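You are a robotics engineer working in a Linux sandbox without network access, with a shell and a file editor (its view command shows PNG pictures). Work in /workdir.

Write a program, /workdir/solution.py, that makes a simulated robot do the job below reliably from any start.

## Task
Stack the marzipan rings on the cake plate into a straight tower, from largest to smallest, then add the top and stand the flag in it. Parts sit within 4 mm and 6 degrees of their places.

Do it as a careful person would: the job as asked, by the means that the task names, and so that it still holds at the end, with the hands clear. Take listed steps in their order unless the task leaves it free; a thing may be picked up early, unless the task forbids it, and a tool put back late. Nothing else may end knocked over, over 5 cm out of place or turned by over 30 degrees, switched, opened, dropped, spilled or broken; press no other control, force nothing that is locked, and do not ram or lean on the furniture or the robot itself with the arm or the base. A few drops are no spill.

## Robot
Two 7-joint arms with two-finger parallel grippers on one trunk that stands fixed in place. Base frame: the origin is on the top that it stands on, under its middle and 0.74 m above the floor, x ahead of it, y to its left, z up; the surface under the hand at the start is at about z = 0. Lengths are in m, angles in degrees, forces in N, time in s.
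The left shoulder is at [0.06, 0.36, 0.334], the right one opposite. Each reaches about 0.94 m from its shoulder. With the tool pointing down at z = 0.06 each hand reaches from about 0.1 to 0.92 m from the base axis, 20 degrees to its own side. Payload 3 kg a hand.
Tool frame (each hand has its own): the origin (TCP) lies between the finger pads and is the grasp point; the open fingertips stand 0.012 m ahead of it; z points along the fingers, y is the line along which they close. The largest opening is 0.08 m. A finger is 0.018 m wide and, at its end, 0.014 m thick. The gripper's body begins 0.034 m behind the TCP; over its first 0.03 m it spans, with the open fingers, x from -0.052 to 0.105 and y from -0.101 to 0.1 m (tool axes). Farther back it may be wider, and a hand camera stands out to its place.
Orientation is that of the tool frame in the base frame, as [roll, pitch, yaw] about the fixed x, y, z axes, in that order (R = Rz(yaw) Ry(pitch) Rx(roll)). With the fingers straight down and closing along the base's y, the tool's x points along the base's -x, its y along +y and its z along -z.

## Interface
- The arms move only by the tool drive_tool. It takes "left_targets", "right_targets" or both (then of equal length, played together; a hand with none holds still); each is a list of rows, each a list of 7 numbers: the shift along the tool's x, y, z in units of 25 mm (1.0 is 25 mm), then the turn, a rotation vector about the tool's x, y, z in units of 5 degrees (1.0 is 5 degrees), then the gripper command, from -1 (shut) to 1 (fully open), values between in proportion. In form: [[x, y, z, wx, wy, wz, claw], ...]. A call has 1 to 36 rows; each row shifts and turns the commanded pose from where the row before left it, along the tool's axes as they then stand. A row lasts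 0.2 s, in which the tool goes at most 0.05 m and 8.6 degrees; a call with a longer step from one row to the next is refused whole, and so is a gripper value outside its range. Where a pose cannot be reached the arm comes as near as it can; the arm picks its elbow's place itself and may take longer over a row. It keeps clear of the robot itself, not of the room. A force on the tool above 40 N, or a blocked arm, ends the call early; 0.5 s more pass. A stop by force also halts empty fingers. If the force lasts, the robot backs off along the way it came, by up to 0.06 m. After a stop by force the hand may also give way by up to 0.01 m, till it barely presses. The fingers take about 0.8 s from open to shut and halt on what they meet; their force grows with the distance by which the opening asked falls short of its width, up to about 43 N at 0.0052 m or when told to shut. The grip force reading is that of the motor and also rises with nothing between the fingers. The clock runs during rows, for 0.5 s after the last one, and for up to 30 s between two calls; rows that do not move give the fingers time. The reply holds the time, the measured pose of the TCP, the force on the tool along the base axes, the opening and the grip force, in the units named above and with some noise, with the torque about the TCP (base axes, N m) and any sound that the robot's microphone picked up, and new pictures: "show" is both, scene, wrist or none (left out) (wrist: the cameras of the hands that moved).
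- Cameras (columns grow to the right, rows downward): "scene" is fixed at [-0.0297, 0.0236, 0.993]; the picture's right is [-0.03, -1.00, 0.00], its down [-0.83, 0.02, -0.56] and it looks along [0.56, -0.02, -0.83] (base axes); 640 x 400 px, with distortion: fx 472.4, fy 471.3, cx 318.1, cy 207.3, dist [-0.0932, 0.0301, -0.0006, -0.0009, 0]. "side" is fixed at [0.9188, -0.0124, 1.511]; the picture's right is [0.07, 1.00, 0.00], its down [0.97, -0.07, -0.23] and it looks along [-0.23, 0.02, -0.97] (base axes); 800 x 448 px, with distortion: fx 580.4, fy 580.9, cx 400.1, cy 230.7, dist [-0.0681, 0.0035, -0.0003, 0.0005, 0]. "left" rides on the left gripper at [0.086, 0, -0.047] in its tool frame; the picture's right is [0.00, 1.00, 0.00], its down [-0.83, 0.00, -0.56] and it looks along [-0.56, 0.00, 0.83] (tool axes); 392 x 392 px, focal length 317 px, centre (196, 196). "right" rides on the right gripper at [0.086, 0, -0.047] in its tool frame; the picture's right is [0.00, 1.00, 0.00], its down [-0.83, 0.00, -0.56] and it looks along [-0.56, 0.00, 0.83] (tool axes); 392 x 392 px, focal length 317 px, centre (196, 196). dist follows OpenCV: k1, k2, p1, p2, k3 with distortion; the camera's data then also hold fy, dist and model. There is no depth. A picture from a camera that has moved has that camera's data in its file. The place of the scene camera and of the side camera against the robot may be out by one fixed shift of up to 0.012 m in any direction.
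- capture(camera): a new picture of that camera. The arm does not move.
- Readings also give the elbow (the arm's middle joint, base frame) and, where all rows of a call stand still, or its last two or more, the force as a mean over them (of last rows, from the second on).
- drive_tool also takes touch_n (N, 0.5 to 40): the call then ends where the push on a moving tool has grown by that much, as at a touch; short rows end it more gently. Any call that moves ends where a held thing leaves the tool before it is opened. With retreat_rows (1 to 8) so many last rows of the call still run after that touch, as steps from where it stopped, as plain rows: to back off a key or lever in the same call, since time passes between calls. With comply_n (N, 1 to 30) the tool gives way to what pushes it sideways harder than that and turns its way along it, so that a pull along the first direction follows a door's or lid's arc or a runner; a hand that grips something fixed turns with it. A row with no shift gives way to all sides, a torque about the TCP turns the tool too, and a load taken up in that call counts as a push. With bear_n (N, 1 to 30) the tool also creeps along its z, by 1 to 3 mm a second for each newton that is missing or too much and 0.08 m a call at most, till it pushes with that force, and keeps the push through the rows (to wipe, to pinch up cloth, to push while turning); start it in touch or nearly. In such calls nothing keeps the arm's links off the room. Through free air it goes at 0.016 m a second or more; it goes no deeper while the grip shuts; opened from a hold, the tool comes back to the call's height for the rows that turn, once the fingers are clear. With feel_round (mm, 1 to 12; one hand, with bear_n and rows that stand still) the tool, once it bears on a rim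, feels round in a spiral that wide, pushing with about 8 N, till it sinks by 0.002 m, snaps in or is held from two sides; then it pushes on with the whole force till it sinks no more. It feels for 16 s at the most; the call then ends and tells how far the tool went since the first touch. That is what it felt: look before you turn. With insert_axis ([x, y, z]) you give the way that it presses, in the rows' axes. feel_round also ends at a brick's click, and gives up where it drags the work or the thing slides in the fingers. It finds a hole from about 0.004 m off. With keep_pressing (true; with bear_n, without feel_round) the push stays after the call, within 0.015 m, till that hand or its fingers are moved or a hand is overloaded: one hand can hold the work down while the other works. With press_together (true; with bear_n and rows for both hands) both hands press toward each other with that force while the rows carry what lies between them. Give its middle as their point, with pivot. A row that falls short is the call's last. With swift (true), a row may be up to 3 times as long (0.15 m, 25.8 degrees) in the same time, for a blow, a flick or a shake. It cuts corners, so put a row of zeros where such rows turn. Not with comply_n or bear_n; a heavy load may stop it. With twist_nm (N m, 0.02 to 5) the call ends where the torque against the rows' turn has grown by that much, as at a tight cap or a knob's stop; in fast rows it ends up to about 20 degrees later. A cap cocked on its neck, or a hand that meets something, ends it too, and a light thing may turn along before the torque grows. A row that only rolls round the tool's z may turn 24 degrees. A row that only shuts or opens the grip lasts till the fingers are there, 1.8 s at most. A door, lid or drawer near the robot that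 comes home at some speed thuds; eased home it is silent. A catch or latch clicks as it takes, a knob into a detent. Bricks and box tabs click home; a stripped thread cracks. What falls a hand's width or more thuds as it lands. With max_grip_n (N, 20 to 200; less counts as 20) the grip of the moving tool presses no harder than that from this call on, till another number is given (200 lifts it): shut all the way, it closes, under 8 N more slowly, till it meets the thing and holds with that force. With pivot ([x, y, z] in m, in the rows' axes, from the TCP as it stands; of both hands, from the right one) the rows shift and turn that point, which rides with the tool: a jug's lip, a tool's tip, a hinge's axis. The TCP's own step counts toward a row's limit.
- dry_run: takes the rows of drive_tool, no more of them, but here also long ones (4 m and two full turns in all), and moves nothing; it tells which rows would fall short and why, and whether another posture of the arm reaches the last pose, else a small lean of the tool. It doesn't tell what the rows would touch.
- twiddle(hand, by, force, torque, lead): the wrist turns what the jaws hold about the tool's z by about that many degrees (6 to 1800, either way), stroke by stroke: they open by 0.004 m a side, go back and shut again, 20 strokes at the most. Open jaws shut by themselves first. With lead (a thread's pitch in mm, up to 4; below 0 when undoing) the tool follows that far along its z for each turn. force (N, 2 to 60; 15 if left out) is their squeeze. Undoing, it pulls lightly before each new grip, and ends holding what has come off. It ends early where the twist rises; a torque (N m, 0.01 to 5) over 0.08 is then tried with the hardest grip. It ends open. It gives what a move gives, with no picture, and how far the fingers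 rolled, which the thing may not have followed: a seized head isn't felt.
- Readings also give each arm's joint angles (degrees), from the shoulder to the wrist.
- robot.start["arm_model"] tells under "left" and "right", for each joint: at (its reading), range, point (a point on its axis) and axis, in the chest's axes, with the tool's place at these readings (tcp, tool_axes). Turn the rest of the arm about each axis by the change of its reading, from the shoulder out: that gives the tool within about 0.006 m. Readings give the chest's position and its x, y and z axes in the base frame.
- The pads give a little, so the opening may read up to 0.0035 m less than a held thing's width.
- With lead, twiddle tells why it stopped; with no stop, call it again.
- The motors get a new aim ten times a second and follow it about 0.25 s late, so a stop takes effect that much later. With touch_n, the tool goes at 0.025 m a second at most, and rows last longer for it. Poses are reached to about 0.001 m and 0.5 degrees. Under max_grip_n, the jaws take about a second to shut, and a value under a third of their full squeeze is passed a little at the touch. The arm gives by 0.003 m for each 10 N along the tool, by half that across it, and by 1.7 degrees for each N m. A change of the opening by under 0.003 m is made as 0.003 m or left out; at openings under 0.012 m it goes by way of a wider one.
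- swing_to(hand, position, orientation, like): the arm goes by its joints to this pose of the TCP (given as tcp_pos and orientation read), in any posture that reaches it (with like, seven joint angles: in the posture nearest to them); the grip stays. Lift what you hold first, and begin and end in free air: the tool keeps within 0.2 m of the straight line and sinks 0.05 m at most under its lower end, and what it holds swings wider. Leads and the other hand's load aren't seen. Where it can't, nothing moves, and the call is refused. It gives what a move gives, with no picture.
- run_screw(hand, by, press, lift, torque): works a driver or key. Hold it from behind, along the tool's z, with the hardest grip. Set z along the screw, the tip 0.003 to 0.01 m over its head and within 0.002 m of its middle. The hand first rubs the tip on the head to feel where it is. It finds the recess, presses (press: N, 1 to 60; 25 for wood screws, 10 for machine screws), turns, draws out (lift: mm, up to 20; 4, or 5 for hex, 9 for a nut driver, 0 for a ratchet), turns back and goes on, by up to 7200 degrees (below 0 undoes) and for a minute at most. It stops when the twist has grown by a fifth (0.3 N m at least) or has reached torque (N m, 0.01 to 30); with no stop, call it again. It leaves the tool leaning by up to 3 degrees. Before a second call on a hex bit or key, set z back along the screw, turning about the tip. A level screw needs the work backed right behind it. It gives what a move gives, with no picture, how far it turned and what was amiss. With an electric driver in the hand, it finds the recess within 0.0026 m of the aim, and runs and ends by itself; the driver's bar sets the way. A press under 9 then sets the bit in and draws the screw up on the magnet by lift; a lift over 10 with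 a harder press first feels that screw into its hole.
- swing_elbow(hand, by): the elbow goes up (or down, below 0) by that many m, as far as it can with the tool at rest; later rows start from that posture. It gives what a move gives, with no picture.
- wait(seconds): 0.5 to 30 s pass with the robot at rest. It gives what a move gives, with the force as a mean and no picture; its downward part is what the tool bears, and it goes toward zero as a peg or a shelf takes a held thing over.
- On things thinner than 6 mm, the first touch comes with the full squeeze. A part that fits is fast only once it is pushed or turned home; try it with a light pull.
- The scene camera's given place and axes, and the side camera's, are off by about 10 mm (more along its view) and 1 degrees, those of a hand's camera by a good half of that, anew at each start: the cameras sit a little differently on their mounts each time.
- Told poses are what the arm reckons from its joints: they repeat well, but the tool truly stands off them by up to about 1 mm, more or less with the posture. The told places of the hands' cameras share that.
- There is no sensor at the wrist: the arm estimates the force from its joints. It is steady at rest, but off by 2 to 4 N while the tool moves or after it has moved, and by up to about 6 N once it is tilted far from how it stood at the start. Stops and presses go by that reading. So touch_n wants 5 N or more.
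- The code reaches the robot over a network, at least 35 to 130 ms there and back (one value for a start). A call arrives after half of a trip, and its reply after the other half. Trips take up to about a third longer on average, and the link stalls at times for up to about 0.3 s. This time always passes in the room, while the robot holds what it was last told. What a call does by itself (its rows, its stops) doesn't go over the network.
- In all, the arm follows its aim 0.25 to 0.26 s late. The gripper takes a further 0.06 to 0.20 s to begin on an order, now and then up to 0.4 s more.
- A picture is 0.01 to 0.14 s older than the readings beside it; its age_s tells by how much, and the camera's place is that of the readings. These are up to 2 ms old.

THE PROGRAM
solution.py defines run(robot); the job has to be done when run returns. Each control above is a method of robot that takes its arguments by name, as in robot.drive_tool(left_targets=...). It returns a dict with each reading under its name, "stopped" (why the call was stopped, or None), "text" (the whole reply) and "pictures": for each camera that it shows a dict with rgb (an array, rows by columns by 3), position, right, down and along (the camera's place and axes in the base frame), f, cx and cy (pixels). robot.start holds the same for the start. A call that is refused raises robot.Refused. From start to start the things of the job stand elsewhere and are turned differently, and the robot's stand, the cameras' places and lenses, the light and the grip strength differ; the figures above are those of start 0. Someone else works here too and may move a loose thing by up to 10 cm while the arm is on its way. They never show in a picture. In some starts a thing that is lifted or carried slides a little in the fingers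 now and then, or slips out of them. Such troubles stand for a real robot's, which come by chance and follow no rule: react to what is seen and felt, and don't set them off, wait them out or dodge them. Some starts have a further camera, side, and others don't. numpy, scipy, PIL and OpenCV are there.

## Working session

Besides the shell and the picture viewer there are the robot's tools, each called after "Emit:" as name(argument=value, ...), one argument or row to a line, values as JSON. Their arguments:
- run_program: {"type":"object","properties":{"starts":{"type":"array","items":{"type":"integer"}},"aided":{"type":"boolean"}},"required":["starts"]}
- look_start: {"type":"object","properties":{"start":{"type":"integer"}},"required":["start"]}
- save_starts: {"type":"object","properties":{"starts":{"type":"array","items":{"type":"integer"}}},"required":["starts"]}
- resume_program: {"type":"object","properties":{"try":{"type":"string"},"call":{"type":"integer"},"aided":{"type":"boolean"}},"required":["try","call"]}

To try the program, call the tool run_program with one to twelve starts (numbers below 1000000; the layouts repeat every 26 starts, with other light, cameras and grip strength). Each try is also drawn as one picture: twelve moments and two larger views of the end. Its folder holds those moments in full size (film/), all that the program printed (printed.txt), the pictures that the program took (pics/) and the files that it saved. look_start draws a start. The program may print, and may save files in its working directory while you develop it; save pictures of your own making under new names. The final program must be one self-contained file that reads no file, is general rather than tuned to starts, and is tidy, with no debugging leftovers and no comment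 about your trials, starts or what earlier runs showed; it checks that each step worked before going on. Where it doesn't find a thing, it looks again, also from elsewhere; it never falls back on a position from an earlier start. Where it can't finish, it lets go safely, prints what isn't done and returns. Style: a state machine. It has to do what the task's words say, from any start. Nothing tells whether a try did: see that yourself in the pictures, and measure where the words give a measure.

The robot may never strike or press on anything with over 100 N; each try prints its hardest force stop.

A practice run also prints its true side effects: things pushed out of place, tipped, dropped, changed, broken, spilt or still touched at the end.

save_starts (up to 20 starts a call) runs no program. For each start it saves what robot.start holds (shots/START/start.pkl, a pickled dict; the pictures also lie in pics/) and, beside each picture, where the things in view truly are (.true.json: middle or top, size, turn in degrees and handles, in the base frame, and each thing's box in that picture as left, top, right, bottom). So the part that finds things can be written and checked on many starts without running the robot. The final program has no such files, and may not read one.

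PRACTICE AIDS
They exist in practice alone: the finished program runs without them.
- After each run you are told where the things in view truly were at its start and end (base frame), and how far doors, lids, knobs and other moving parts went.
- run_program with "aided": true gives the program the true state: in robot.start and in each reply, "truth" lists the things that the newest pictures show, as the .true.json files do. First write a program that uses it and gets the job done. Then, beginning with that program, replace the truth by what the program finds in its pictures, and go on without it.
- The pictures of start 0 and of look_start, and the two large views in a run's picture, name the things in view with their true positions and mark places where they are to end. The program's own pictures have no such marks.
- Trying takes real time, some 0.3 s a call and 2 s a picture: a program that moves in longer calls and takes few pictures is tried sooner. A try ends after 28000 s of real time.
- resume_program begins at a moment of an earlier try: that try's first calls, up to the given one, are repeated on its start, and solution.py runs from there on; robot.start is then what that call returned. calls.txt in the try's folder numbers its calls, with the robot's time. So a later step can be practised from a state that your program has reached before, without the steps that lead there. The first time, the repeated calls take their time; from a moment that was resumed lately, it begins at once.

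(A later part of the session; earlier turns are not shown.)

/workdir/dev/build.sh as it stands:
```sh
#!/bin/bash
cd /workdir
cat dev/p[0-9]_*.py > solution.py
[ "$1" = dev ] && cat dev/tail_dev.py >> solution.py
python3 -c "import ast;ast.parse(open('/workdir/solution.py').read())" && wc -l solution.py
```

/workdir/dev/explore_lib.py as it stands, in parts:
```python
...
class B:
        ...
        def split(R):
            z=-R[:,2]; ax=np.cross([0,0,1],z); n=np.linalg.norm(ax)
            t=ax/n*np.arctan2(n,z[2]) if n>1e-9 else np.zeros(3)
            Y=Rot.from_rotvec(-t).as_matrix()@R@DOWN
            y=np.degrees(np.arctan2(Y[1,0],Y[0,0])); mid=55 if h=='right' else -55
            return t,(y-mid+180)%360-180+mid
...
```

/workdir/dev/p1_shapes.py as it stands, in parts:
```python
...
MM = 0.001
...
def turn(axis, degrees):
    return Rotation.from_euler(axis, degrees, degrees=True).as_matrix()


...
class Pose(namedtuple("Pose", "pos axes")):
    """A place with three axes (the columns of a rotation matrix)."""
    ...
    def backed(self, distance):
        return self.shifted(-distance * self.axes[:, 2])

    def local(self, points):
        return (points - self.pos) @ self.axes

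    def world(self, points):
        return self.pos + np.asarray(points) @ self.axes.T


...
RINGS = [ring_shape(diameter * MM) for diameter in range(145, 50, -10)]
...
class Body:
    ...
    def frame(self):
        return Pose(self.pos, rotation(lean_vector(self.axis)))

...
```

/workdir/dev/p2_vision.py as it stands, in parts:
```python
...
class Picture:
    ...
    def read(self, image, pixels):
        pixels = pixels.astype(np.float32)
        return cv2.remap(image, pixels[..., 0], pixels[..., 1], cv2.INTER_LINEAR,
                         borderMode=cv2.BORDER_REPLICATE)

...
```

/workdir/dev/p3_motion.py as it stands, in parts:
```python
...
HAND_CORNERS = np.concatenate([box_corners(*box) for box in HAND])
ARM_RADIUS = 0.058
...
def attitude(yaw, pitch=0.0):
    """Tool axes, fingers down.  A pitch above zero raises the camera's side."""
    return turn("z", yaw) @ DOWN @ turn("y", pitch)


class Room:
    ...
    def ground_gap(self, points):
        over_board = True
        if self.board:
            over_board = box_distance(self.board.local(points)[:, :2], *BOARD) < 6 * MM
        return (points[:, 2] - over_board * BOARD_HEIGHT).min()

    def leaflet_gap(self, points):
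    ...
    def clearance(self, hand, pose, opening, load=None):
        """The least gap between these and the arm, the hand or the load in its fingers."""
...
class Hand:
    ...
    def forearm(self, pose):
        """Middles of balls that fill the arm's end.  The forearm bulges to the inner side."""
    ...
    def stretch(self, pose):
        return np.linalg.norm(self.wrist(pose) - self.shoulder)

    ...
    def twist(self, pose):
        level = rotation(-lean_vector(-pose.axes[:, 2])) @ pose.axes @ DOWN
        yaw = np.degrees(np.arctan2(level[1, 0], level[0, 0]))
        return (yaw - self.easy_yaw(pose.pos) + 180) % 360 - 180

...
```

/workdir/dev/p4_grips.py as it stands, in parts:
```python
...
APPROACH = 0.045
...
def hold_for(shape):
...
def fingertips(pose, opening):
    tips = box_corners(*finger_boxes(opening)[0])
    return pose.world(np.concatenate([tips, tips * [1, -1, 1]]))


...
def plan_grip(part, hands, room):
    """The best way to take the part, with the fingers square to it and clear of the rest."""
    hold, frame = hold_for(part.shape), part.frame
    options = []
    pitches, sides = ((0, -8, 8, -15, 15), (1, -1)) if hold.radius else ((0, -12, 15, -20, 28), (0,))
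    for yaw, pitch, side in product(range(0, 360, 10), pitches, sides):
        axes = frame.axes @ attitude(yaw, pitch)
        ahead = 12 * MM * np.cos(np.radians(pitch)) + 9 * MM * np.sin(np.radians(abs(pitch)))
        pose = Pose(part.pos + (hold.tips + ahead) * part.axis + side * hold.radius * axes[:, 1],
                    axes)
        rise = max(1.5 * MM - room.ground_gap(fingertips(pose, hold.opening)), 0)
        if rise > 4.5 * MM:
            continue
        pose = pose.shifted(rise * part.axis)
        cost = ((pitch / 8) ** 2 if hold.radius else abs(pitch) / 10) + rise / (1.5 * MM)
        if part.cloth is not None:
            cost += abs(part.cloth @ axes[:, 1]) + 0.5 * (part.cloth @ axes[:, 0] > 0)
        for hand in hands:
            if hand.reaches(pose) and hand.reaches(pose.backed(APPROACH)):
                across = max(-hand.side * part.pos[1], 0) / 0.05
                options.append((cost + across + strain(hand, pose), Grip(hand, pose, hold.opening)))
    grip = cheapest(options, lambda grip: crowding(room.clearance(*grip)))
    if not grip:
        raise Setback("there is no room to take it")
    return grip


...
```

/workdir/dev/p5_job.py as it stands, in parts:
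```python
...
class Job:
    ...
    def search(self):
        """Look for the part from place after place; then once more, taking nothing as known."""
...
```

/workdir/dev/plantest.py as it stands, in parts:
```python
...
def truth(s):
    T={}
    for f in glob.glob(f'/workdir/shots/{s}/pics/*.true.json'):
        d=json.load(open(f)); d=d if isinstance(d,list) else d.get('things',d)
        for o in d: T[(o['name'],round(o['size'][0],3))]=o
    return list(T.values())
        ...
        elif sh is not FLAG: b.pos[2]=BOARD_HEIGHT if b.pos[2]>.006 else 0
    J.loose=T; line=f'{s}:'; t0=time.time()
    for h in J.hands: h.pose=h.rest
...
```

```bash
cd /workdir && cat > /tmp/t2.py <<'EOF'
src=open('/workdir/dev/plantest.py').read().split('worst=[]')[0]
exec(src)
for s in range(26):
    TT=truth(s); bo=[o for o in TT if 'board' in o['name']][0]; le=[o for o in TT if 'leaflet' in o['name']]
    r=[o for o in TT if o['name']=='marzipan ring' and abs(o['size'][0]-.115)<.003][0]
    for l in le[:1]:
        d=(np.array(l['centre'])-bo['centre'])@turn('z',bo['yaw']-90)
        print(s,bo['centre'],np.round(d*1000),l['size'],l['yaw'],l['tilt'],r['centre'],r['tilt'])
EOF
python3 /tmp/t2.py; grep -E "\[(5[1-9]|6[0-5])\]" runs/007_start0/printed.txt | cut -c1-260
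```

```text
1 [0.56, -0.004, 0.013] [-315.  -75.  120.] [0.42, 0.193, 0.265] 86.0 0 [0.366, 0.354, 0.017] 8
2 [0.524, -0.021, 0.013] [-296.  -17.  120.] [0.42, 0.193, 0.265] 87.0 0 [0.494, 0.415, 0.018] 10
3 [0.516, 0.07, 0.013] [-330.  -72.  120.] [0.42, 0.193, 0.265] 97.0 0 [0.368, 0.415, 0.02] 0
4 [0.569, 0.01, 0.013] [-324.   45.  120.] [0.42, 0.193, 0.265] 95.0 0 [0.418, 0.408, 0.019] 11
7 [0.515, 0.037, 0.013] [-312.  -33.  120.] [0.42, 0.193, 0.265] 96.0 0 [0.4, 0.446, 0.02] 0
8 [0.527, -0.005, 0.013] [-341.  -17.  120.] [0.42, 0.193, 0.265] 92.0 0 [0.445, 0.381, 0.02] 0
10 [0.51, -0.069, 0.013] [-317.   21.  120.] [0.42, 0.193, 0.265] 94.0 0 [0.366, 0.284, 0.02] 0
12 [0.669, 0.016, 0.013] [-337.   45.  120.] [0.42, 0.193, 0.265] 79.0 0 [0.579, 0.409, 0.02] 0
13 [0.565, 0.005, 0.013] [-320.  -57.  120.] [0.42, 0.193, 0.265] 100.0 0 [0.402, 0.361, 0.02] 0
14 [0.568, -0.063, 0.013] [-318.   62.  120.] [0.42, 0.193, 0.265] 95.0 0 [0.398, 0.328, 0.018] 10
15 [0.571, 0.061, 0.013] [-306.   95.  120.] [0.42, 0.193, 0.265] 90.0 0 [0.457, 0.453, 0.02] 0
16 [0.515, 0.055, 0.013] [-295.    0.  120.] [0.42, 0.193, 0.265] 90.0 0 [0.392, 0.487, 0.019] 11
17 [0.565, -0.004, 0.013] [-338.   45.  120.] [0.42, 0.193, 0.265] 81.0 0 [0.474, 0.416, 0.02] 0
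20 [0.514, 0.056, 0.013] [-314.  -23.  120.] [0.42, 0.193, 0.265] 92.0 0 [0.351, 0.411, 0.02] 0
23 [0.508, 0.035, 0.013] [-324.  -38.  120.] [0.42, 0.193, 0.265] 85.0 0 [0.458, 0.468, 0.019] 11
25 [0.51, -0.051, 0.013] [-320.   77.  120.] [0.42, 0.193, 0.265] 96.0 0 [0.428, 0.35, 0.02] 0
   [51] t=139.3 cpu=0.0 search/lookouts/look/travel 115 mm ring l 10 p=[0.5283, 0.2191, 0.452] o=[179.8, -22.1, -179.9] F=[1.5, 0.5, 0.6] gap=0.08 0.1 q=[25, 2, -11, 97, 6, 103, 14] 
   [52] t=143.6 cpu=1.4 inspect/look/travel 115 mm ring l 12 p=[0.3323, 0.3904, 0.1552] o=[179.9, -14.9, 170.3] F=[1.8, 2.4, 1.3] gap=0.08 0.0 q=[14, -22, -21, 168, -16, 48, -3] 
   [53] t=145.5 cpu=0.2 inspect/travel 115 mm ring l 6 p=[0.3591, 0.4352, 0.0674] o=[-178.7, -18.0, 169.4] F=[1.3, 1.5, 2.5] gap=0.0483 0.0 q=[14, 5, -25, 161, -6, 32, -16] 
   [54] t=148.4 cpu=0.1 grasp 115 mm ring l 11 p=[0.3449, 0.4366, 0.0263] o=[-179.0, -19.2, 169.4] F=[-1.0, 2.5, 1.7] gap=0.0331 0.0 q=[12, 14, -22, 161, -1, 24, -20] 
   [55] t=150.6 cpu=0.0 grasp 115 mm ring l 3 p=[0.3452, 0.4368, 0.0264] o=[-179.1, -19.2, 169.5] F=[0.2, 2.6, 2.9] gap=0.0167 12.9 q=[12, 14, -22, 161, -1, 24, -20]  MOVED 115 mm ring [0.337 0.389 0.017]->[0.334 0.39  0.018] tilt 9
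   [56] t=152.1 cpu=0.0 grasp 115 mm ring l 5 p=[0.3402, 0.4385, 0.0609] o=[-179.1, -19.2, 169.5] F=[0.7, 1.2, 1.2] gap=0.0167 13.4 q=[14, 5, -26, 163, -8, 31, -15]  held true [ -0.7 -48.6   9.9] tilt 9 est [ -4.7 -48.    8.6]
   [57] t=154.1 cpu=0.2 carry/travel 115 mm ring l 29 p=[0.3403, 0.4384, 0.23] o=[-179.2, -19.1, 169.6] F=[2.5, 0.3, 0.7] gap=0.0154 0.0 q=[12, -29, -25, 159, -18, 68, -8] stopped in row 7 (left hand): the held thing left the tool; the commanded pose is now th
   [58] t=155.6 cpu=0.0 recover 115 mm ring l 5 p=[0.3532, 0.4366, 0.2679] o=[-179.2, -19.2, 169.5] F=[0.6, 1.3, 0.8] gap=0.0154 0.1 q=[13, -30, -23, 154, -16, 74, -9] 
   [59] t=157.4 cpu=0.0 search/lookouts/look/travel 115 mm ring l 6 p=[0.3335, 0.3898, 0.2862] o=[-179.8, -24.9, 179.9] F=[0.0, 0.6, -0.5] gap=0.0796 0.1 q=[14, -31, -18, 152, -9, 83, 4] 
   [60] t=160.1 cpu=0.5 inspect/look/travel 115 mm ring l 8 p=[0.3742, 0.4623, 0.154] o=[179.8, -15.0, 160.1] F=[1.4, -1.4, 2.7] gap=0.0796 0.1 q=[12, -12, -28, 160, -21, 46, -19] 
   [61] t=162.7 cpu=0.3 inspect/travel 115 mm ring l 9 p=[0.406, 0.5033, 0.0614] o=[-175.7, 5.5, 140.3] F=[0.3, 1.0, 1.5] gap=0.0357 0.1 q=[5, 12, -23, 156, 40, 18, -96] 
   [62] t=165.8 cpu=0.1 grasp 115 mm ring l 12 p=[0.4084, 0.4982, 0.0169] o=[-174.3, 4.7, 140.4] F=[0.8, 0.1, 1.8] gap=0.0357 0.1 q=[2, 21, -16, 151, 54, 16, -106] 
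   [63] t=167.9 cpu=0.0 grasp 115 mm ring l 3 p=[0.4084, 0.4982, 0.0168] o=[-174.4, 4.7, 140.3] F=[0.7, 0.2, 1.8] gap=0.0169 14.3 q=[2, 21, -16, 151, 54, 16, -106] 
   [64] t=169.5 cpu=0.0 grasp 115 mm ring l 5 p=[0.4085, 0.503, 0.0519] o=[-174.4, 4.7, 140.4] F=[0.2, 1.2, -0.2] gap=0.0169 14.4 q=[7, 14, -24, 154, 42, 19, -97]  held true [  0.2 -48.9   6.7] tilt 7 est [  0.5 -48.8   6.8]
   [65] t=174.2 cpu=0.1 carry/travel 115 mm ring l 20 p=[0.4974, 0.0272, 0.1436] o=[-179.9, -0.1, 134.7] F=[0.8, 0.3, 1.3] gap=0.0169 14.6 q=[47, 17, -10, 127, 5, 36, -12]  held true [  1.3 -48.5   6.7] tilt 1 est [  0.5 -48.8   6.8]
```

```bash
cd /workdir && cat > /tmp/t3.py <<'EOF'
src=open('/workdir/dev/plantest.py').read()
head,body=src.split('worst=[]')
exec(head)
setup=body.split("    J.loose=T;")[0].replace('for s in range(26):','def setup(s):')+"    J.loose=T; return J\n"
exec(setup)
for s in (1,5,21,24):
    J=setup(s); sh=RINGS[3]; part=J.loose[sh]; 
    for k in RINGS[:3]: J.loose.pop(k)
    room=J.room(sh); hold=hold_for(sh); frame=part.frame; h=J.hands[0]
    print(s,part.pos,part.axis, J.board.local(part.pos))
    out=[]
    for yaw,pitch,side in product(range(0,360,10),(0,-8,8,-15,15),(1,-1)):
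        axes = frame.axes @ attitude(yaw, pitch)
        ahead = 12 * MM * np.cos(np.radians(pitch)) + 9 * MM * np.sin(np.radians(abs(pitch)))
        pose = Pose(part.pos + (hold.tips + ahead) * part.axis + side * hold.radius * axes[:, 1], axes)
        if abs(h.twist(pose))<125:
            arm=h.forearm(pose)
            out.append((min(h.stretch(pose),h.stretch(pose.backed(APPROACH)))-.235,room.clearance(h,pose,.034),room.leaflet_gap(arm)-ARM_RADIUS,room.leaflet_gap(pose.world(HAND_CORNERS)),room.ground_gap(fingertips(pose,.034)),yaw,pitch,side))
    out.sort(key=lambda o:-min(o[0],o[1]))
    for o in out[:5]: print('   ',np.round(np.array(o[:5])*1000),o[5:])
EOF
python3 /tmp/t3.py
```

```text
1 [0.37 0.35 0.01] [-0.14 -0.    0.99] [-0.31  0.31 -0.  ]
    [ 32. -11. -11.   8.   2.] (230, -15, 1)
    [ 29. -11. -11.  -5.   2.] (60, 15, -1)
    [ 29. -11. -11.  16.   2.] (240, -15, 1)
    [ 24. -12. -12.  11.   2.] (70, 15, -1)
    [ 24. -12. -12.  24.   2.] (250, -15, 1)
5 [0.34 0.32 0.01] [-0.16  0.    0.99] [-0.31  0.3  -0.  ]
    [ -3. -13. -13.  11.   3.] (230, -15, 1)
    [ -7. -13. -13.  -1.   4.] (60, 15, -1)
    [ -7. -13. -13.  19.   4.] (240, -15, 1)
    [  0. -14. -14.   3.   3.] (220, -15, 1)
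    [-12. -15. -15.  15.   4.] (70, 15, -1)
21 [0.35 0.36 0.01] [-0.16  0.    0.99] [-0.31  0.3  -0.  ]
    [-0. -8. -8. 15.  4.] (70, 15, -1)
    [-0. -8. -8. 24.  4.] (250, -15, 1)
    [ 4. -9. -9. -1.  4.] (60, 15, -1)
    [ 4. -9. -9. 19.  4.] (240, -15, 1)
    [  7. -11. -11.  11.   3.] (230, -15, 1)
24 [0.33 0.39 0.01] [-0.14  0.    0.99] [-0.31  0.33 -0.  ]
    [-4. -1. -1. 11.  2.] (230, -15, 1)
    [-4. -4. -4. 11.  2.] (220, -15, 1)
    [-5.  0.  0. 17.  2.] (240, -15, 1)
    [-5. -5.  0. -5.  2.] (60, 15, -1)
    [-6. -8. -8. 15.  2.] (210, -15, 1)
```

```bash
cd /workdir && python3 - <<'EOF'
p='dev/p4_grips.py'; s=open(p).read()
old='''    pitches, sides = ((0, -8, 8, -15, 15), (1, -1)) if hold.radius else ((0, -12, 15, -20, 28), (0,))
    for yaw, pitch, side in product(range(0, 360, 10), pitches, sides):
'''
new='''    for yaw, pitch, side in product(range(0, 360, 10), (0, -8, 8, -15, 15, -21, 21, 28),
                                    (1, -1) if hold.radius else (0,)):
'''
assert old in s; s=s.replace(old,new); open(p,'w').write(s)
EOF
python3 dev/plantest.py 2>&1 | python3 -c "
import sys,re
for l in sys.stdin:
    parts=l.strip().split(' | ')
    print(parts[0],[ (i,p) for i,p in enumerate(parts[1:]) if 'FAIL' in p or re.search(r'c[0-6] ',p) or (i<8 and re.search(r'p-?(15|2\d)',p))])
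"
```

```text
0: [(3, 'l-77 c10 p-15 r2 T9 113')]
1: [(3, 'l-80 c8 p-21 r2 T8 113')]
2: []
3: [(10, 'l31 c3 p15 r2 132')]
4: [(3, 'l-53 c15 p-15 r2 T11 113')]
5: [(3, 'l-73 c5 p-21 r2 T9 113')]
6: [(9, 'l-51 c3 p-21 r2 112')]
7: [(9, 'l-57 c2 p-21 r2 112')]
8: []
9: []
10: [(9, 'l-47 c3 p-21 r2 112')]
11: []
12: [(10, 'r-9 c6 p-21 r2 112')]
13: []
14: [(3, 'l33 c14 p15 r2 T10 113')]
15: []
16: [(9, 'l-58 c3 p-21 r2 112')]
17: []
18: []
19: [(0, 'r59 c12 p-15 r2 T9 113')]
20: []
21: [(3, 'l-63 c6 p-21 r2 T9 113')]
22: [(9, 'l52 c3 p-21 r2 112')]
23: [(10, 'l25 c2 p15 r2 122')]
24: [(3, 'l-69 c16 p-21 r2 T8 113')]
25: []
```

```bash
cd /workdir && dev/build.sh dev
```

```text
1444 solution.py
```

Emit:
run_program(
  starts=[0,9,1,6],
  aided=true,
)

```text
start 0: the program ran to its end; ended at 326 s after 96 calls; force stops 0; side effects: rc ring1 broken; picture: runs/009_start0/film.png
truly, at the start (base frame, m): blue-rimmed cake plate middle [0.465, -0.006, 0.02], turned 90.0 degrees; marzipan ring middle [0.384, -0.417, 0.018], turned 97.0 degrees; marzipan ring middle [0.42, 0.179, 0.02], turned 90.0 degrees; marzipan ring middle [0.649, -0.418, 0.018], turned 159.0 degrees; marzipan ring middle [0.337, 0.388, 0.018], turned 23.0 degrees; marzipan ring middle [0.399, -0.197, 0.02], turned -11.0 degrees; marzipan ring middle [0.541, 0.434, 0.017], turned -63.0 degrees; marzipan ring middle [0.517, -0.171, 0.02], turned -93.0 degrees; marzipan ring middle [0.586, 0.223, 0.02], turned 90.0 degrees; marzipan ring middle [0.659, -0.161, 0.02], turned -85.0 degrees; marzipan ring middle [0.675, 0.15, 0.02], turned 128.0 degrees; marzipan top middle [0.657, -0.069, 0.024], turned -156.0 degrees; cake flag middle [0.635, 0.064, 0.064], turned 90.0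 degrees; cake board middle [0.51, -0.006, 0.013], turned 90.0 degrees
truly, at the end (base frame, m): blue-rimmed cake plate middle [0.465, -0.006, 0.02], turned 90.0 degrees; marzipan ring middle [0.464, -0.008, 0.031], turned 96.0 degrees; marzipan ring middle [0.421, 0.179, 0.02], turned 90.0 degrees; marzipan ring middle [0.649, -0.418, 0.018], turned 159.0 degrees; marzipan ring middle [0.337, 0.389, 0.017], turned 23.0 degrees; marzipan ring middle [0.399, -0.197, 0.02], turned -11.0 degrees; marzipan ring middle [0.541, 0.434, 0.017], turned -63.0 degrees; marzipan ring middle [0.517, -0.171, 0.02], turned -93.0 degrees; marzipan ring middle [0.586, 0.223, 0.02], turned 90.0 degrees; marzipan ring middle [0.659, -0.161, 0.02], turned -85.0 degrees; marzipan ring middle [0.675, 0.15, 0.02], turned 128.0 degrees; marzipan top middle [0.657, -0.069, 0.024], turned -156.0 degrees; cake flag middle [0.635, 0.064, 0.064], turned 90.0 degrees
 10, -1, 105, 0, 64, -10] 
   [85] t=273.3 cpu=0.0 search/lookouts/look/travel 135 mm ring r 10 p=[0.5293, -0.2198, 0.4534] o=[-179.7, -21.9, -179.9] F=[-0.4, -1.1, 0.1] gap=0.08 0.0 q=[5, 2, 10, 96, 5, 104, 15] 
   [86] t=277.2 cpu=1.4 search/lookouts/look/use/travel 135 mm ring r 10 p=[0.6586, -0.4589, 0.3332] o=[179.8, -0.2, 179.7] F=[0.1, -1.5, 0.6] gap=0.08 0.1 q=[-8, 10, -2, 105, 0, 65, -9] 
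   [87] t=282.6 cpu=0.1 search/lookouts/look/travel 135 mm ring l 24 p=[0.6992, 0.064, 0.2928] o=[-180.0, -34.3, 60.0] F=[-0.2, 2.3, 1.1] gap=0.0798 0.2 q=[21, 32, 16, 82, -44, 75, -70] 
   [88] t=289.0 cpu=0.3 search/lookouts/look/travel 135 mm ring l 27 p=[0.4919, 0.0983, 0.2943] o=[-180.0, -34.4, -179.9] F=[1.0, 1.1, 2.2] gap=0.0798 0.1 q=[14, 14, 12, 105, 12, 93, 24] 
   [89] t=292.1 cpu=0.3 search/lookouts/look/travel 135 mm ring l 11 p=[0.4407, 0.4195, 0.2915] o=[-179.6, -33.8, 179.9] F=[1.5, 1.1, 1.7] gap=0.0798 0.0 q=[-3, -4, -4, 127, -4, 90, -6] 
   [90] t=297.0 cpu=0.4 search/lookouts/look/travel 135 mm ring l 20 p=[0.7275, 0.3781, 0.2929] o=[179.9, -34.0, 100.0] F=[-1.1, 1.4, 1.5] gap=0.0798 0.1 q=[5, 29, 3, 85, -34, 79, -62] 
   [91] t=301.6 cpu=0.2 search/lookouts/look/use/travel 135 mm ring l 19 p=[0.6596, 0.4603, 0.3346] o=[-179.9, -0.1, -179.8] F=[1.1, 1.8, 0.3] gap=0.0798 0.0 q=[-6, 10, -4, 105, 1, 65, -10] 
   [92] t=307.0 cpu=0.1 search/lookouts/look/travel 135 mm ring r 24 p=[0.6965, -0.0625, 0.2942] o=[-180.0, -34.1, -59.7] F=[2.8, -1.4, 1.1] gap=0.08 0.1 q=[21, 32, 16, 83, -44, 75, -70] 
   [93] t=311.9 cpu=0.5 search/lookouts/look/travel 135 mm ring r 19 p=[0.3699, -0.1658, 0.2785] o=[179.9, -4.0, -139.9] F=[1.4, -0.1, 0.8] gap=0.08 0.0 q=[15, -27, 17, 153, 8, 58, -15] 
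   [94] t=315.8 cpu=0.8 search/lookouts/look/travel 135 mm ring r 13 p=[0.4426, -0.4194, 0.2948] o=[179.8, -34.0, 179.9] F=[0.6, -1.3, -1.6] gap=0.08 0.1 q=[-6, -4, -1, 127, -4, 91, -6] 
   [95] t=320.8 cpu=0.5 search/lookouts/look/travel 135 mm ring r 20 p=[0.7258, -0.3772, 0.2943] o=[179.9, -34.2, -99.8] F=[1.7, -2.6, -0.8] gap=0.08 0.0 q=[3, 29, 6, 85, -36, 80, -61] 
   [96] t=325.6 cpu=0.4 finish/rest_hands/use/travel 135 mm ring r 19 p=[0.6596, -0.4597, 0.3346] o=[-179.9, -0.1, 179.9] F=[-0.4, -1.1, 0.0] gap=0.08 0.0 q=[-9, 10, -1, 105, 0, 65, -9] 
Not done: 135 mm ring, 125 mm ring, 115 mm ring, 105 mm ring, 95 mm ring, 85 mm ring, 75 mm ring, 65 mm ring, 55 mm ring, top, flag
the 135 mm ring was not found
left mount [  4.1  -1.  -11. ]
right mount [ -2.    3.9 -13.9]

start 9: the program ran to its end; ended at 520 s after 198 calls; force stops 0; side effects: none; picture: runs/009_start9/film.png
truly, at the start (base frame, m): blue-rimmed cake plate middle [0.467, -0.003, 0.02], turned 90.0 degrees; marzipan ring middle [0.363, -0.366, 0.02], turned -32.0 degrees; marzipan ring middle [0.421, 0.182, 0.02], turned 90.0 degrees; marzipan ring middle [0.631, -0.408, 0.02], turned 59.0 degrees; marzipan ring middle [0.373, 0.382, 0.02], turned 44.0 degrees; marzipan ring middle [0.407, -0.173, 0.02], turned -176.0 degrees; marzipan ring middle [0.621, 0.405, 0.02], turned -53.0 degrees; marzipan ring middle [0.569, -0.207, 0.02], turned 90.0 degrees; marzipan ring middle [0.579, 0.25, 0.02], turned -142.0 degrees; marzipan ring middle [0.638, -0.127, 0.02], turned 90.0 degrees; marzipan ring middle [0.678, 0.217, 0.02], turned -1.0 degrees; marzipan top middle [0.675, -0.031, 0.024], turned -122.0 degrees; cake flag middle [0.637, 0.07, 0.064], turned 90.0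 degrees; cake board middle [0.512, -0.003, 0.013], turned 90.0 degrees
truly, at the end (base frame, m): blue-rimmed cake plate middle [0.467, -0.003, 0.02], turned 90.0 degrees; marzipan ring middle [0.467, -0.003, 0.031], turned -28.0 degrees; marzipan ring middle [0.469, -0.003, 0.048], turned 115.0 degrees; marzipan ring middle [0.468, -0.003, 0.065], turned 63.0 degrees; marzipan ring middle [0.467, -0.001, 0.082], turned 30.0 degrees; marzipan ring middle [0.468, -0.005, 0.099], turned -168.0 degrees; marzipan ring middle [0.467, -0.003, 0.116], turned -58.0 degrees; marzipan ring middle [0.466, -0.005, 0.133], turned 90.0 degrees; marzipan ring middle [0.466, -0.002, 0.15], turned -155.0 degrees; marzipan ring middle [0.468, -0.005, 0.167], turned 96.0 degrees; marzipan ring middle [0.467, -0.001, 0.184], turned -3.0 degrees; marzipan top middle [0.47, 0.003, 0.205], turned -126.0 degrees; cake flag middle [0.637, 0.07, 0.064], turned 90.0 degrees
truly, parts that move: settle lid turns from 0 (shut) to 97 (open) degrees: -0 at the start, -0 to -0 on the way, -0 at the end
ap=0.0796 0.0 q=[18, 1, -4, 97, 6, 103, 14] 
   [186] t=465.4 cpu=0.3 search/lookouts/look/use/travel top l 10 p=[0.6596, 0.4611, 0.3337] o=[-179.8, 0.0, -179.7] F=[-1.9, 1.1, -0.4] gap=0.0796 0.1 q=[9, 11, -20, 105, 4, 65, -12] 
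   [187] t=468.3 cpu=0.1 search/lookouts/look/travel top r 10 p=[0.5275, -0.2197, 0.4529] o=[180.0, -22.2, 180.0] F=[0.9, 0.8, 1.9] gap=0.08 0.0 q=[10, 1, 5, 97, 5, 104, 14] 
   [188] t=471.2 cpu=0.3 search/lookouts/look/use/travel top r 10 p=[0.6607, -0.4604, 0.3346] o=[-179.8, -0.1, -179.8] F=[-1.6, 3.6, 2.8] gap=0.08 0.0 q=[-4, 10, -6, 105, 1, 65, -10] 
   [189] t=476.7 cpu=0.1 search/lookouts/look/travel top l 24 p=[0.6972, 0.0627, 0.2923] o=[-179.8, -34.2, 59.5] F=[-1.9, 0.6, 0.7] gap=0.0796 0.2 q=[32, 31, 1, 83, -37, 72, -73] 
   [190] t=483.0 cpu=0.3 search/lookouts/look/travel top l 27 p=[0.4928, 0.0994, 0.2935] o=[-179.9, -34.0, -179.6] F=[-0.9, -0.9, -3.1] gap=0.0796 0.0 q=[28, 14, -3, 105, 15, 93, 22] 
   [191] t=486.2 cpu=0.2 search/lookouts/look/travel top l 11 p=[0.4431, 0.4204, 0.294] o=[180.0, -34.2, -180.0] F=[-0.1, -0.8, -2.7] gap=0.0796 0.2 q=[10, -4, -17, 126, -5, 91, -5] 
   [192] t=491.0 cpu=0.2 search/lookouts/look/travel top l 20 p=[0.7271, 0.377, 0.2938] o=[179.7, -33.9, 99.9] F=[-2.3, -1.0, -0.1] gap=0.0796 0.1 q=[18, 29, -14, 86, -27, 76, -66] 
   [193] t=495.6 cpu=0.2 search/lookouts/look/use/travel top l 19 p=[0.6603, 0.4601, 0.3342] o=[179.8, -0.1, -179.9] F=[-0.1, 0.0, -2.4] gap=0.0796 0.1 q=[10, 11, -20, 105, 4, 65, -12] 
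   [194] t=501.1 cpu=0.1 search/lookouts/look/travel top r 24 p=[0.6995, -0.0626, 0.2963] o=[-179.8, -34.0, -60.3] F=[0.0, 1.6, 1.3] gap=0.08 0.1 q=[24, 32, 12, 82, -42, 75, -71] 
   [195] t=507.5 cpu=0.3 search/lookouts/look/travel top r 27 p=[0.4928, -0.1009, 0.2938] o=[179.8, -33.6, -179.5] F=[1.8, 3.2, 1.8] gap=0.08 0.2 q=[18, 14, 8, 105, 12, 92, 23] 
   [196] t=510.6 cpu=0.3 search/lookouts/look/travel top r 11 p=[0.4403, -0.4203, 0.2957] o=[-180.0, -34.2, 180.0] F=[0.1, 3.8, 2.5] gap=0.08 0.0 q=[1, -4, -8, 127, -4, 91, -5] 
   [197] t=515.4 cpu=0.2 search/lookouts/look/travel top r 20 p=[0.7279, -0.3786, 0.2933] o=[-179.8, -34.1, -100.3] F=[-1.4, 1.2, -0.2] gap=0.08 0.1 q=[9, 29, -3, 85, -32, 78, -63] 
   [198] t=520.0 cpu=0.2 finish/rest_hands/use/travel top r 19 p=[0.6602, -0.4606, 0.3346] o=[179.8, -0.2, -179.9] F=[1.2, 2.7, 1.7] gap=0.08 0.1 q=[-1, 11, -9, 105, 2, 65, -11] 
Not done: top, flag
the top was not found
left mount [ 1.7  1.7 -6.6]
right mount [-0.4  3.4  5.8]

start 1: the program ran to its end; ended at 216 s after 84 calls; force stops 0; side effects: none; picture: runs/009_start1/film.png
truly, at the start (base frame, m): blue-rimmed cake plate middle [0.515, -0.005, 0.02], turned 91.0 degrees; marzipan ring middle [0.481, -0.44, 0.019], turned 3.0 degrees; marzipan ring middle [0.468, 0.18, 0.02], turned 91.0 degrees; marzipan ring middle [0.674, -0.332, 0.02], turned -6.0 degrees; marzipan ring middle [0.366, 0.354, 0.017], turned 123.0 degrees; marzipan ring middle [0.492, -0.193, 0.02], turned -168.0 degrees; marzipan ring middle [0.645, 0.381, 0.02], turned 84.0 degrees; marzipan ring middle [0.617, -0.209, 0.02], turned 91.0 degrees; marzipan ring middle [0.617, 0.262, 0.02], turned 33.0 degrees; marzipan ring middle [0.725, -0.142, 0.02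], turned -7.0 degrees; marzipan ring middle [0.66, 0.142, 0.02], turned 165.0 degrees; marzipan top middle [0.739, -0.043, 0.021], turned -67.0 degrees; cake flag middle [0.684, 0.068, 0.064], turned 91.0 degrees; cake board middle [0.56, -0.004, 0.013], turned 91.0 degrees; ring cake leaflet middle [0.246, -0.084, 0.133], turned 86.0 degrees
truly, at the end (base frame, m): blue-rimmed cake plate middle [0.515, -0.005, 0.02], turned 91.0 degrees; marzipan ring middle [0.514, -0.004, 0.031], turned 2.0 degrees; marzipan ring middle [0.516, -0.005, 0.048], turned 106.0 degrees; marzipan ring middle [0.514, -0.005, 0.065], turned 4.0 degrees; marzipan ring middle [0.366, 0.354, 0.017], turned 123.0 degrees; marzipan ring middle [0.492, -0.193, 0.02], turned -168.0 degrees; marzipan ring middle [0.645, 0.381, 0.02], turned 84.0 degrees; marzipan ring middle [0.617, -0.209, 0.02], turned 91.0 degrees; marzipan ring middle [0.617, 0.262, 0.02], turned 33.0 degrees; marzipan ring middle [0.725, -0.142, 0.02], turned -7.0 degrees; marzipan ring middle [0.66, 0.142, 0.02], turned 165.0 degrees; marzipan top middle [0.74, -0.043, 0.021], turned -67.0 degrees; cake flag middle [0.684, 0.068, 0.064], turned 91.0 degrees
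inspect/look/travel 125 mm ring r 5 p=[0.4784, -0.0302, 0.2036] o=[179.6, 0.3, -139.9] F=[0.9, -0.2, -2.8] gap=0.08 0.1 q=[42, 8, -3, 130, 1, 42, -3] 
   [73] t=178.5 cpu=0.9 inspect/travel 125 mm ring r 19 p=[0.5416, 0.0402, 0.1125] o=[-177.0, 0.8, -30.1] F=[0.4, 0.4, -0.2] gap=0.0329 0.0 q=[28, 30, 12, 112, -7, 36, -106] 
   [74] t=182.2 cpu=0.5 inspect/look/travel 125 mm ring r 13 p=[0.5035, -0.0472, 0.2103] o=[-179.9, -0.1, -99.8] F=[-0.6, 0.3, 0.1] gap=0.0797 0.0 q=[32, 8, 3, 127, -1, 44, -44] 
   [75] t=185.4 cpu=0.7 inspect/travel 125 mm ring r 9 p=[0.4765, 0.0369, 0.1095] o=[179.2, 3.5, -140.0] F=[-2.1, 0.9, -1.4] gap=0.0397 0.1 q=[45, 23, -1, 125, 2, 29, 2] 
125 mm ring: the two views of it disagree
   [76] t=187.1 cpu=0.1 recover 125 mm ring r 5 p=[0.4744, 0.0351, 0.1496] o=[179.2, 3.5, -140.1] F=[-0.2, -0.3, -1.0] gap=0.0357 0.1 q=[45, 18, -1, 125, 2, 33, 2] 
   [77] t=189.3 cpu=0.7 inspect/look/travel 125 mm ring r 5 p=[0.4791, -0.0302, 0.2041] o=[-179.8, 0.3, -139.9] F=[0.8, -0.8, -1.7] gap=0.08 0.1 q=[42, 8, -3, 130, 0, 42, -2] 
   [78] t=194.5 cpu=0.8 inspect/travel 125 mm ring r 19 p=[0.5407, 0.0406, 0.1119] o=[-177.1, 0.7, -30.3] F=[1.4, -0.8, 1.4] gap=0.0341 0.1 q=[28, 30, 12, 112, -7, 36, -106] 
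   [79] t=198.2 cpu=0.5 inspect/look/travel 125 mm ring r 13 p=[0.5045, -0.0486, 0.2105] o=[179.7, 0.0, -99.8] F=[-0.6, 1.4, -1.5] gap=0.08 0.0 q=[32, 8, 3, 127, 0, 45, -45] 
   [80] t=201.3 cpu=0.7 inspect/travel 125 mm ring r 9 p=[0.4767, 0.0375, 0.11] o=[179.1, 3.2, -139.9] F=[3.1, 0.2, 0.1] gap=0.036 0.1 q=[45, 23, -1, 124, 2, 29, 2] 
125 mm ring: the two views of it disagree
   [81] t=203.0 cpu=0.1 recover 125 mm ring r 5 p=[0.4752, 0.0363, 0.1504] o=[179.1, 3.3, -139.9] F=[0.6, 1.1, -2.3] gap=0.0329 0.1 q=[45, 18, -1, 125, 2, 34, 2] 
   [82] t=205.2 cpu=0.7 inspect/look/travel 125 mm ring r 5 p=[0.4781, -0.0299, 0.2039] o=[-179.9, 0.3, -140.1] F=[1.6, 0.2, -1.5] gap=0.0797 0.0 q=[42, 7, -3, 130, 0, 42, -2] 
   [83] t=210.4 cpu=0.8 inspect/travel 125 mm ring r 19 p=[0.5406, 0.0406, 0.1129] o=[-177.1, 0.7, -29.8] F=[-0.1, -0.6, -0.2] gap=0.0329 0.1 q=[28, 30, 12, 112, -8, 36, -106] 
   [84] t=215.9 cpu=0.2 finish/rest_hands/use/travel 125 mm ring r 24 p=[0.6596, -0.4603, 0.3344] o=[-179.9, -0.2, -179.9] F=[2.4, 1.8, -0.1] gap=0.0329 0.0 q=[6, 11, -17, 105, 3, 65, -12] 
Not done: 125 mm ring, 115 mm ring, 105 mm ring, 95 mm ring, 85 mm ring, 75 mm ring, 65 mm ring, 55 mm ring, top, flag
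left mount [ 3.  -2.9  4.1]
right mount [ 4.8  4.9 -7.7]

start 6: the program ran to its end; ended at 485 s after 156 calls; force stops 0; side effects: none; picture: runs/009_start6/film.png
truly, at the start (base frame, m): blue-rimmed cake plate middle [0.479, -0.03, 0.02], turned 90.0 degrees; marzipan ring middle [0.412, -0.377, 0.02], turned 31.0 degrees; marzipan ring middle [0.432, 0.168, 0.02], turned -85.0 degrees; marzipan ring middle [0.641, -0.399, 0.02], turned 170.0 degrees; marzipan ring middle [0.368, 0.354, 0.02], turned 138.0 degrees; marzipan ring middle [0.424, -0.21, 0.02], turned 90.0 degrees; marzipan ring middle [0.606, 0.402, 0.019], turned 112.0 degrees; marzipan ring middle [0.579, -0.234, 0.02], turned 90.0 degrees; marzipan ring middle [0.668, 0.231, 0.02], turned -177.0 degrees; marzipan ring middle [0.69, -0.211, 0.02], turned -153.0 degrees; marzipan ring middle [0.634, 0.106, 0.02], turned 90.0 degrees; marzipan top middle [0.633, -0.04, 0.024], turned -30.0 degrees; cake flag middle [0.649, 0.042, 0.064], turned 90.0 degrees; cake board middle [0.524, -0.029, 0.013], turned 90.0 degrees
truly, at the end (base frame, m): blue-rimmed cake plate middle [0.479, -0.03, 0.02], turned 90.0 degrees; marzipan ring middle [0.412, -0.377, 0.02], turned 31.0 degrees; marzipan ring middle [0.432, 0.168, 0.02], turned -85.0 degrees; marzipan ring middle [0.641, -0.399, 0.02], turned 170.0 degrees; marzipan ring middle [0.368, 0.354, 0.02], turned 138.0 degrees; marzipan ring middle [0.424, -0.21, 0.02], turned 90.0 degrees; marzipan ring middle [0.606, 0.402, 0.019], turned 112.0 degrees; marzipan ring middle [0.579, -0.234, 0.02], turned 90.0 degrees; marzipan ring middle [0.668, 0.231, 0.02], turned -177.0 degrees; marzipan ring middle [0.69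, -0.211, 0.02], turned -153.0 degrees; marzipan ring middle [0.634, 0.106, 0.02], turned 90.0 degrees; marzipan top middle [0.633, -0.04, 0.024], turned -30.0 degrees; cake flag middle [0.649, 0.042, 0.064], turned 90.0 degrees
truly, parts that move: gift tray left inner wall turns from 90 (shut) to 0 (open) degrees: -0 at the start, -0 to -0 on the way, -0 at the end
8, 9, 35, 120, -7, 53, -104] 
   [145] t=450.2 cpu=0.0 find_plate/lookouts/look/travel 145 mm ring l 24 p=[0.53, 0.2206, 0.4522] o=[-179.5, -21.9, 179.7] F=[1.1, 0.7, 0.6] gap=0.0799 0.0 q=[-11, 2, 25, 97, 5, 103, 14] 
   [146] t=452.8 cpu=0.2 calibrate/look/travel 145 mm ring l 9 p=[0.4203, 0.1261, 0.2369] o=[179.6, -0.1, 160.0] F=[1.2, 0.5, 2.4] gap=0.0799 0.1 q=[-5, -15, 38, 147, 13, 46, 3] 
   [147] t=455.1 cpu=0.0 calibrate/look/travel 145 mm ring l 8 p=[0.4576, 0.0228, 0.1503] o=[-179.7, 12.0, 135.1] F=[0.1, 0.7, 1.6] gap=0.0799 0.0 q=[0, 13, 38, 141, -18, 18, 8] 
   [148] t=458.4 cpu=0.0 calibrate/look/travel 145 mm ring l 13 p=[0.5096, 0.1777, 0.3108] o=[179.8, -14.9, 90.2] F=[-1.0, 1.3, -1.1] gap=0.0799 0.1 q=[-11, -7, 37, 128, -10, 64, -60] 
   [149] t=461.4 cpu=0.0 calibrate/look/travel 145 mm ring l 12 p=[0.5679, 0.1119, 0.2198] o=[-179.9, -0.1, 44.7] F=[0.1, 0.6, 1.0] gap=0.0799 0.1 q=[-13, 14, 40, 122, -12, 48, -100] 
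145 mm ring: the views of the plate disagree
   [150] t=463.4 cpu=0.1 recover 145 mm ring l 6 p=[0.568, 0.1113, 0.2598] o=[-179.9, -0.1, 44.8] F=[-0.8, -0.2, 1.9] gap=0.0799 0.1 q=[-14, 10, 42, 120, -8, 53, -103] 
   [151] t=468.9 cpu=0.0 find_plate/lookouts/look/travel 145 mm ring l 24 p=[0.5292, 0.2205, 0.4527] o=[-179.7, -21.9, 179.9] F=[0.6, -1.2, 1.3] gap=0.0799 0.1 q=[-16, 2, 31, 97, 5, 103, 15] 
   [152] t=471.5 cpu=0.2 calibrate/look/travel 145 mm ring l 9 p=[0.4202, 0.1255, 0.237] o=[-180.0, -0.4, 160.2] F=[0.3, -0.1, 0.8] gap=0.0799 0.0 q=[-8, -16, 42, 147, 15, 46, 2] 
   [153] t=473.9 cpu=0.0 calibrate/look/travel 145 mm ring l 9 p=[0.4579, 0.0229, 0.1504] o=[179.8, 12.0, 134.9] F=[0.4, -0.1, -0.1] gap=0.0799 0.1 q=[-3, 13, 40, 141, -22, 18, 10] 
   [154] t=477.2 cpu=0.0 calibrate/look/travel 145 mm ring l 13 p=[0.51, 0.1776, 0.3101] o=[179.9, -14.7, 90.0] F=[1.9, 2.0, 0.0] gap=0.0799 0.1 q=[-15, -8, 41, 128, -9, 64, -61] 
   [155] t=480.1 cpu=0.0 calibrate/look/travel 145 mm ring l 11 p=[0.5675, 0.1118, 0.22] o=[-179.9, -0.4, 44.9] F=[0.8, 0.2, 0.4] gap=0.0799 0.0 q=[-17, 15, 45, 122, -15, 48, -99] 
145 mm ring: the views of the plate disagree
   [156] t=485.2 cpu=0.1 finish/rest_hands/use/travel 145 mm ring l 22 p=[0.661, 0.4601, 0.333] o=[-179.8, -0.2, -180.0] F=[-0.6, -0.6, 0.6] gap=0.0799 0.1 q=[-28, 11, 20, 104, -4, 65, -7] 
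Not done: 145 mm ring, 135 mm ring, 125 mm ring, 115 mm ring, 105 mm ring, 95 mm ring, 85 mm ring, 75 mm ring, 65 mm ring, 55 mm ring, top, flag
left mount [0. 0. 0.]
right mount [0. 0. 0.]
```

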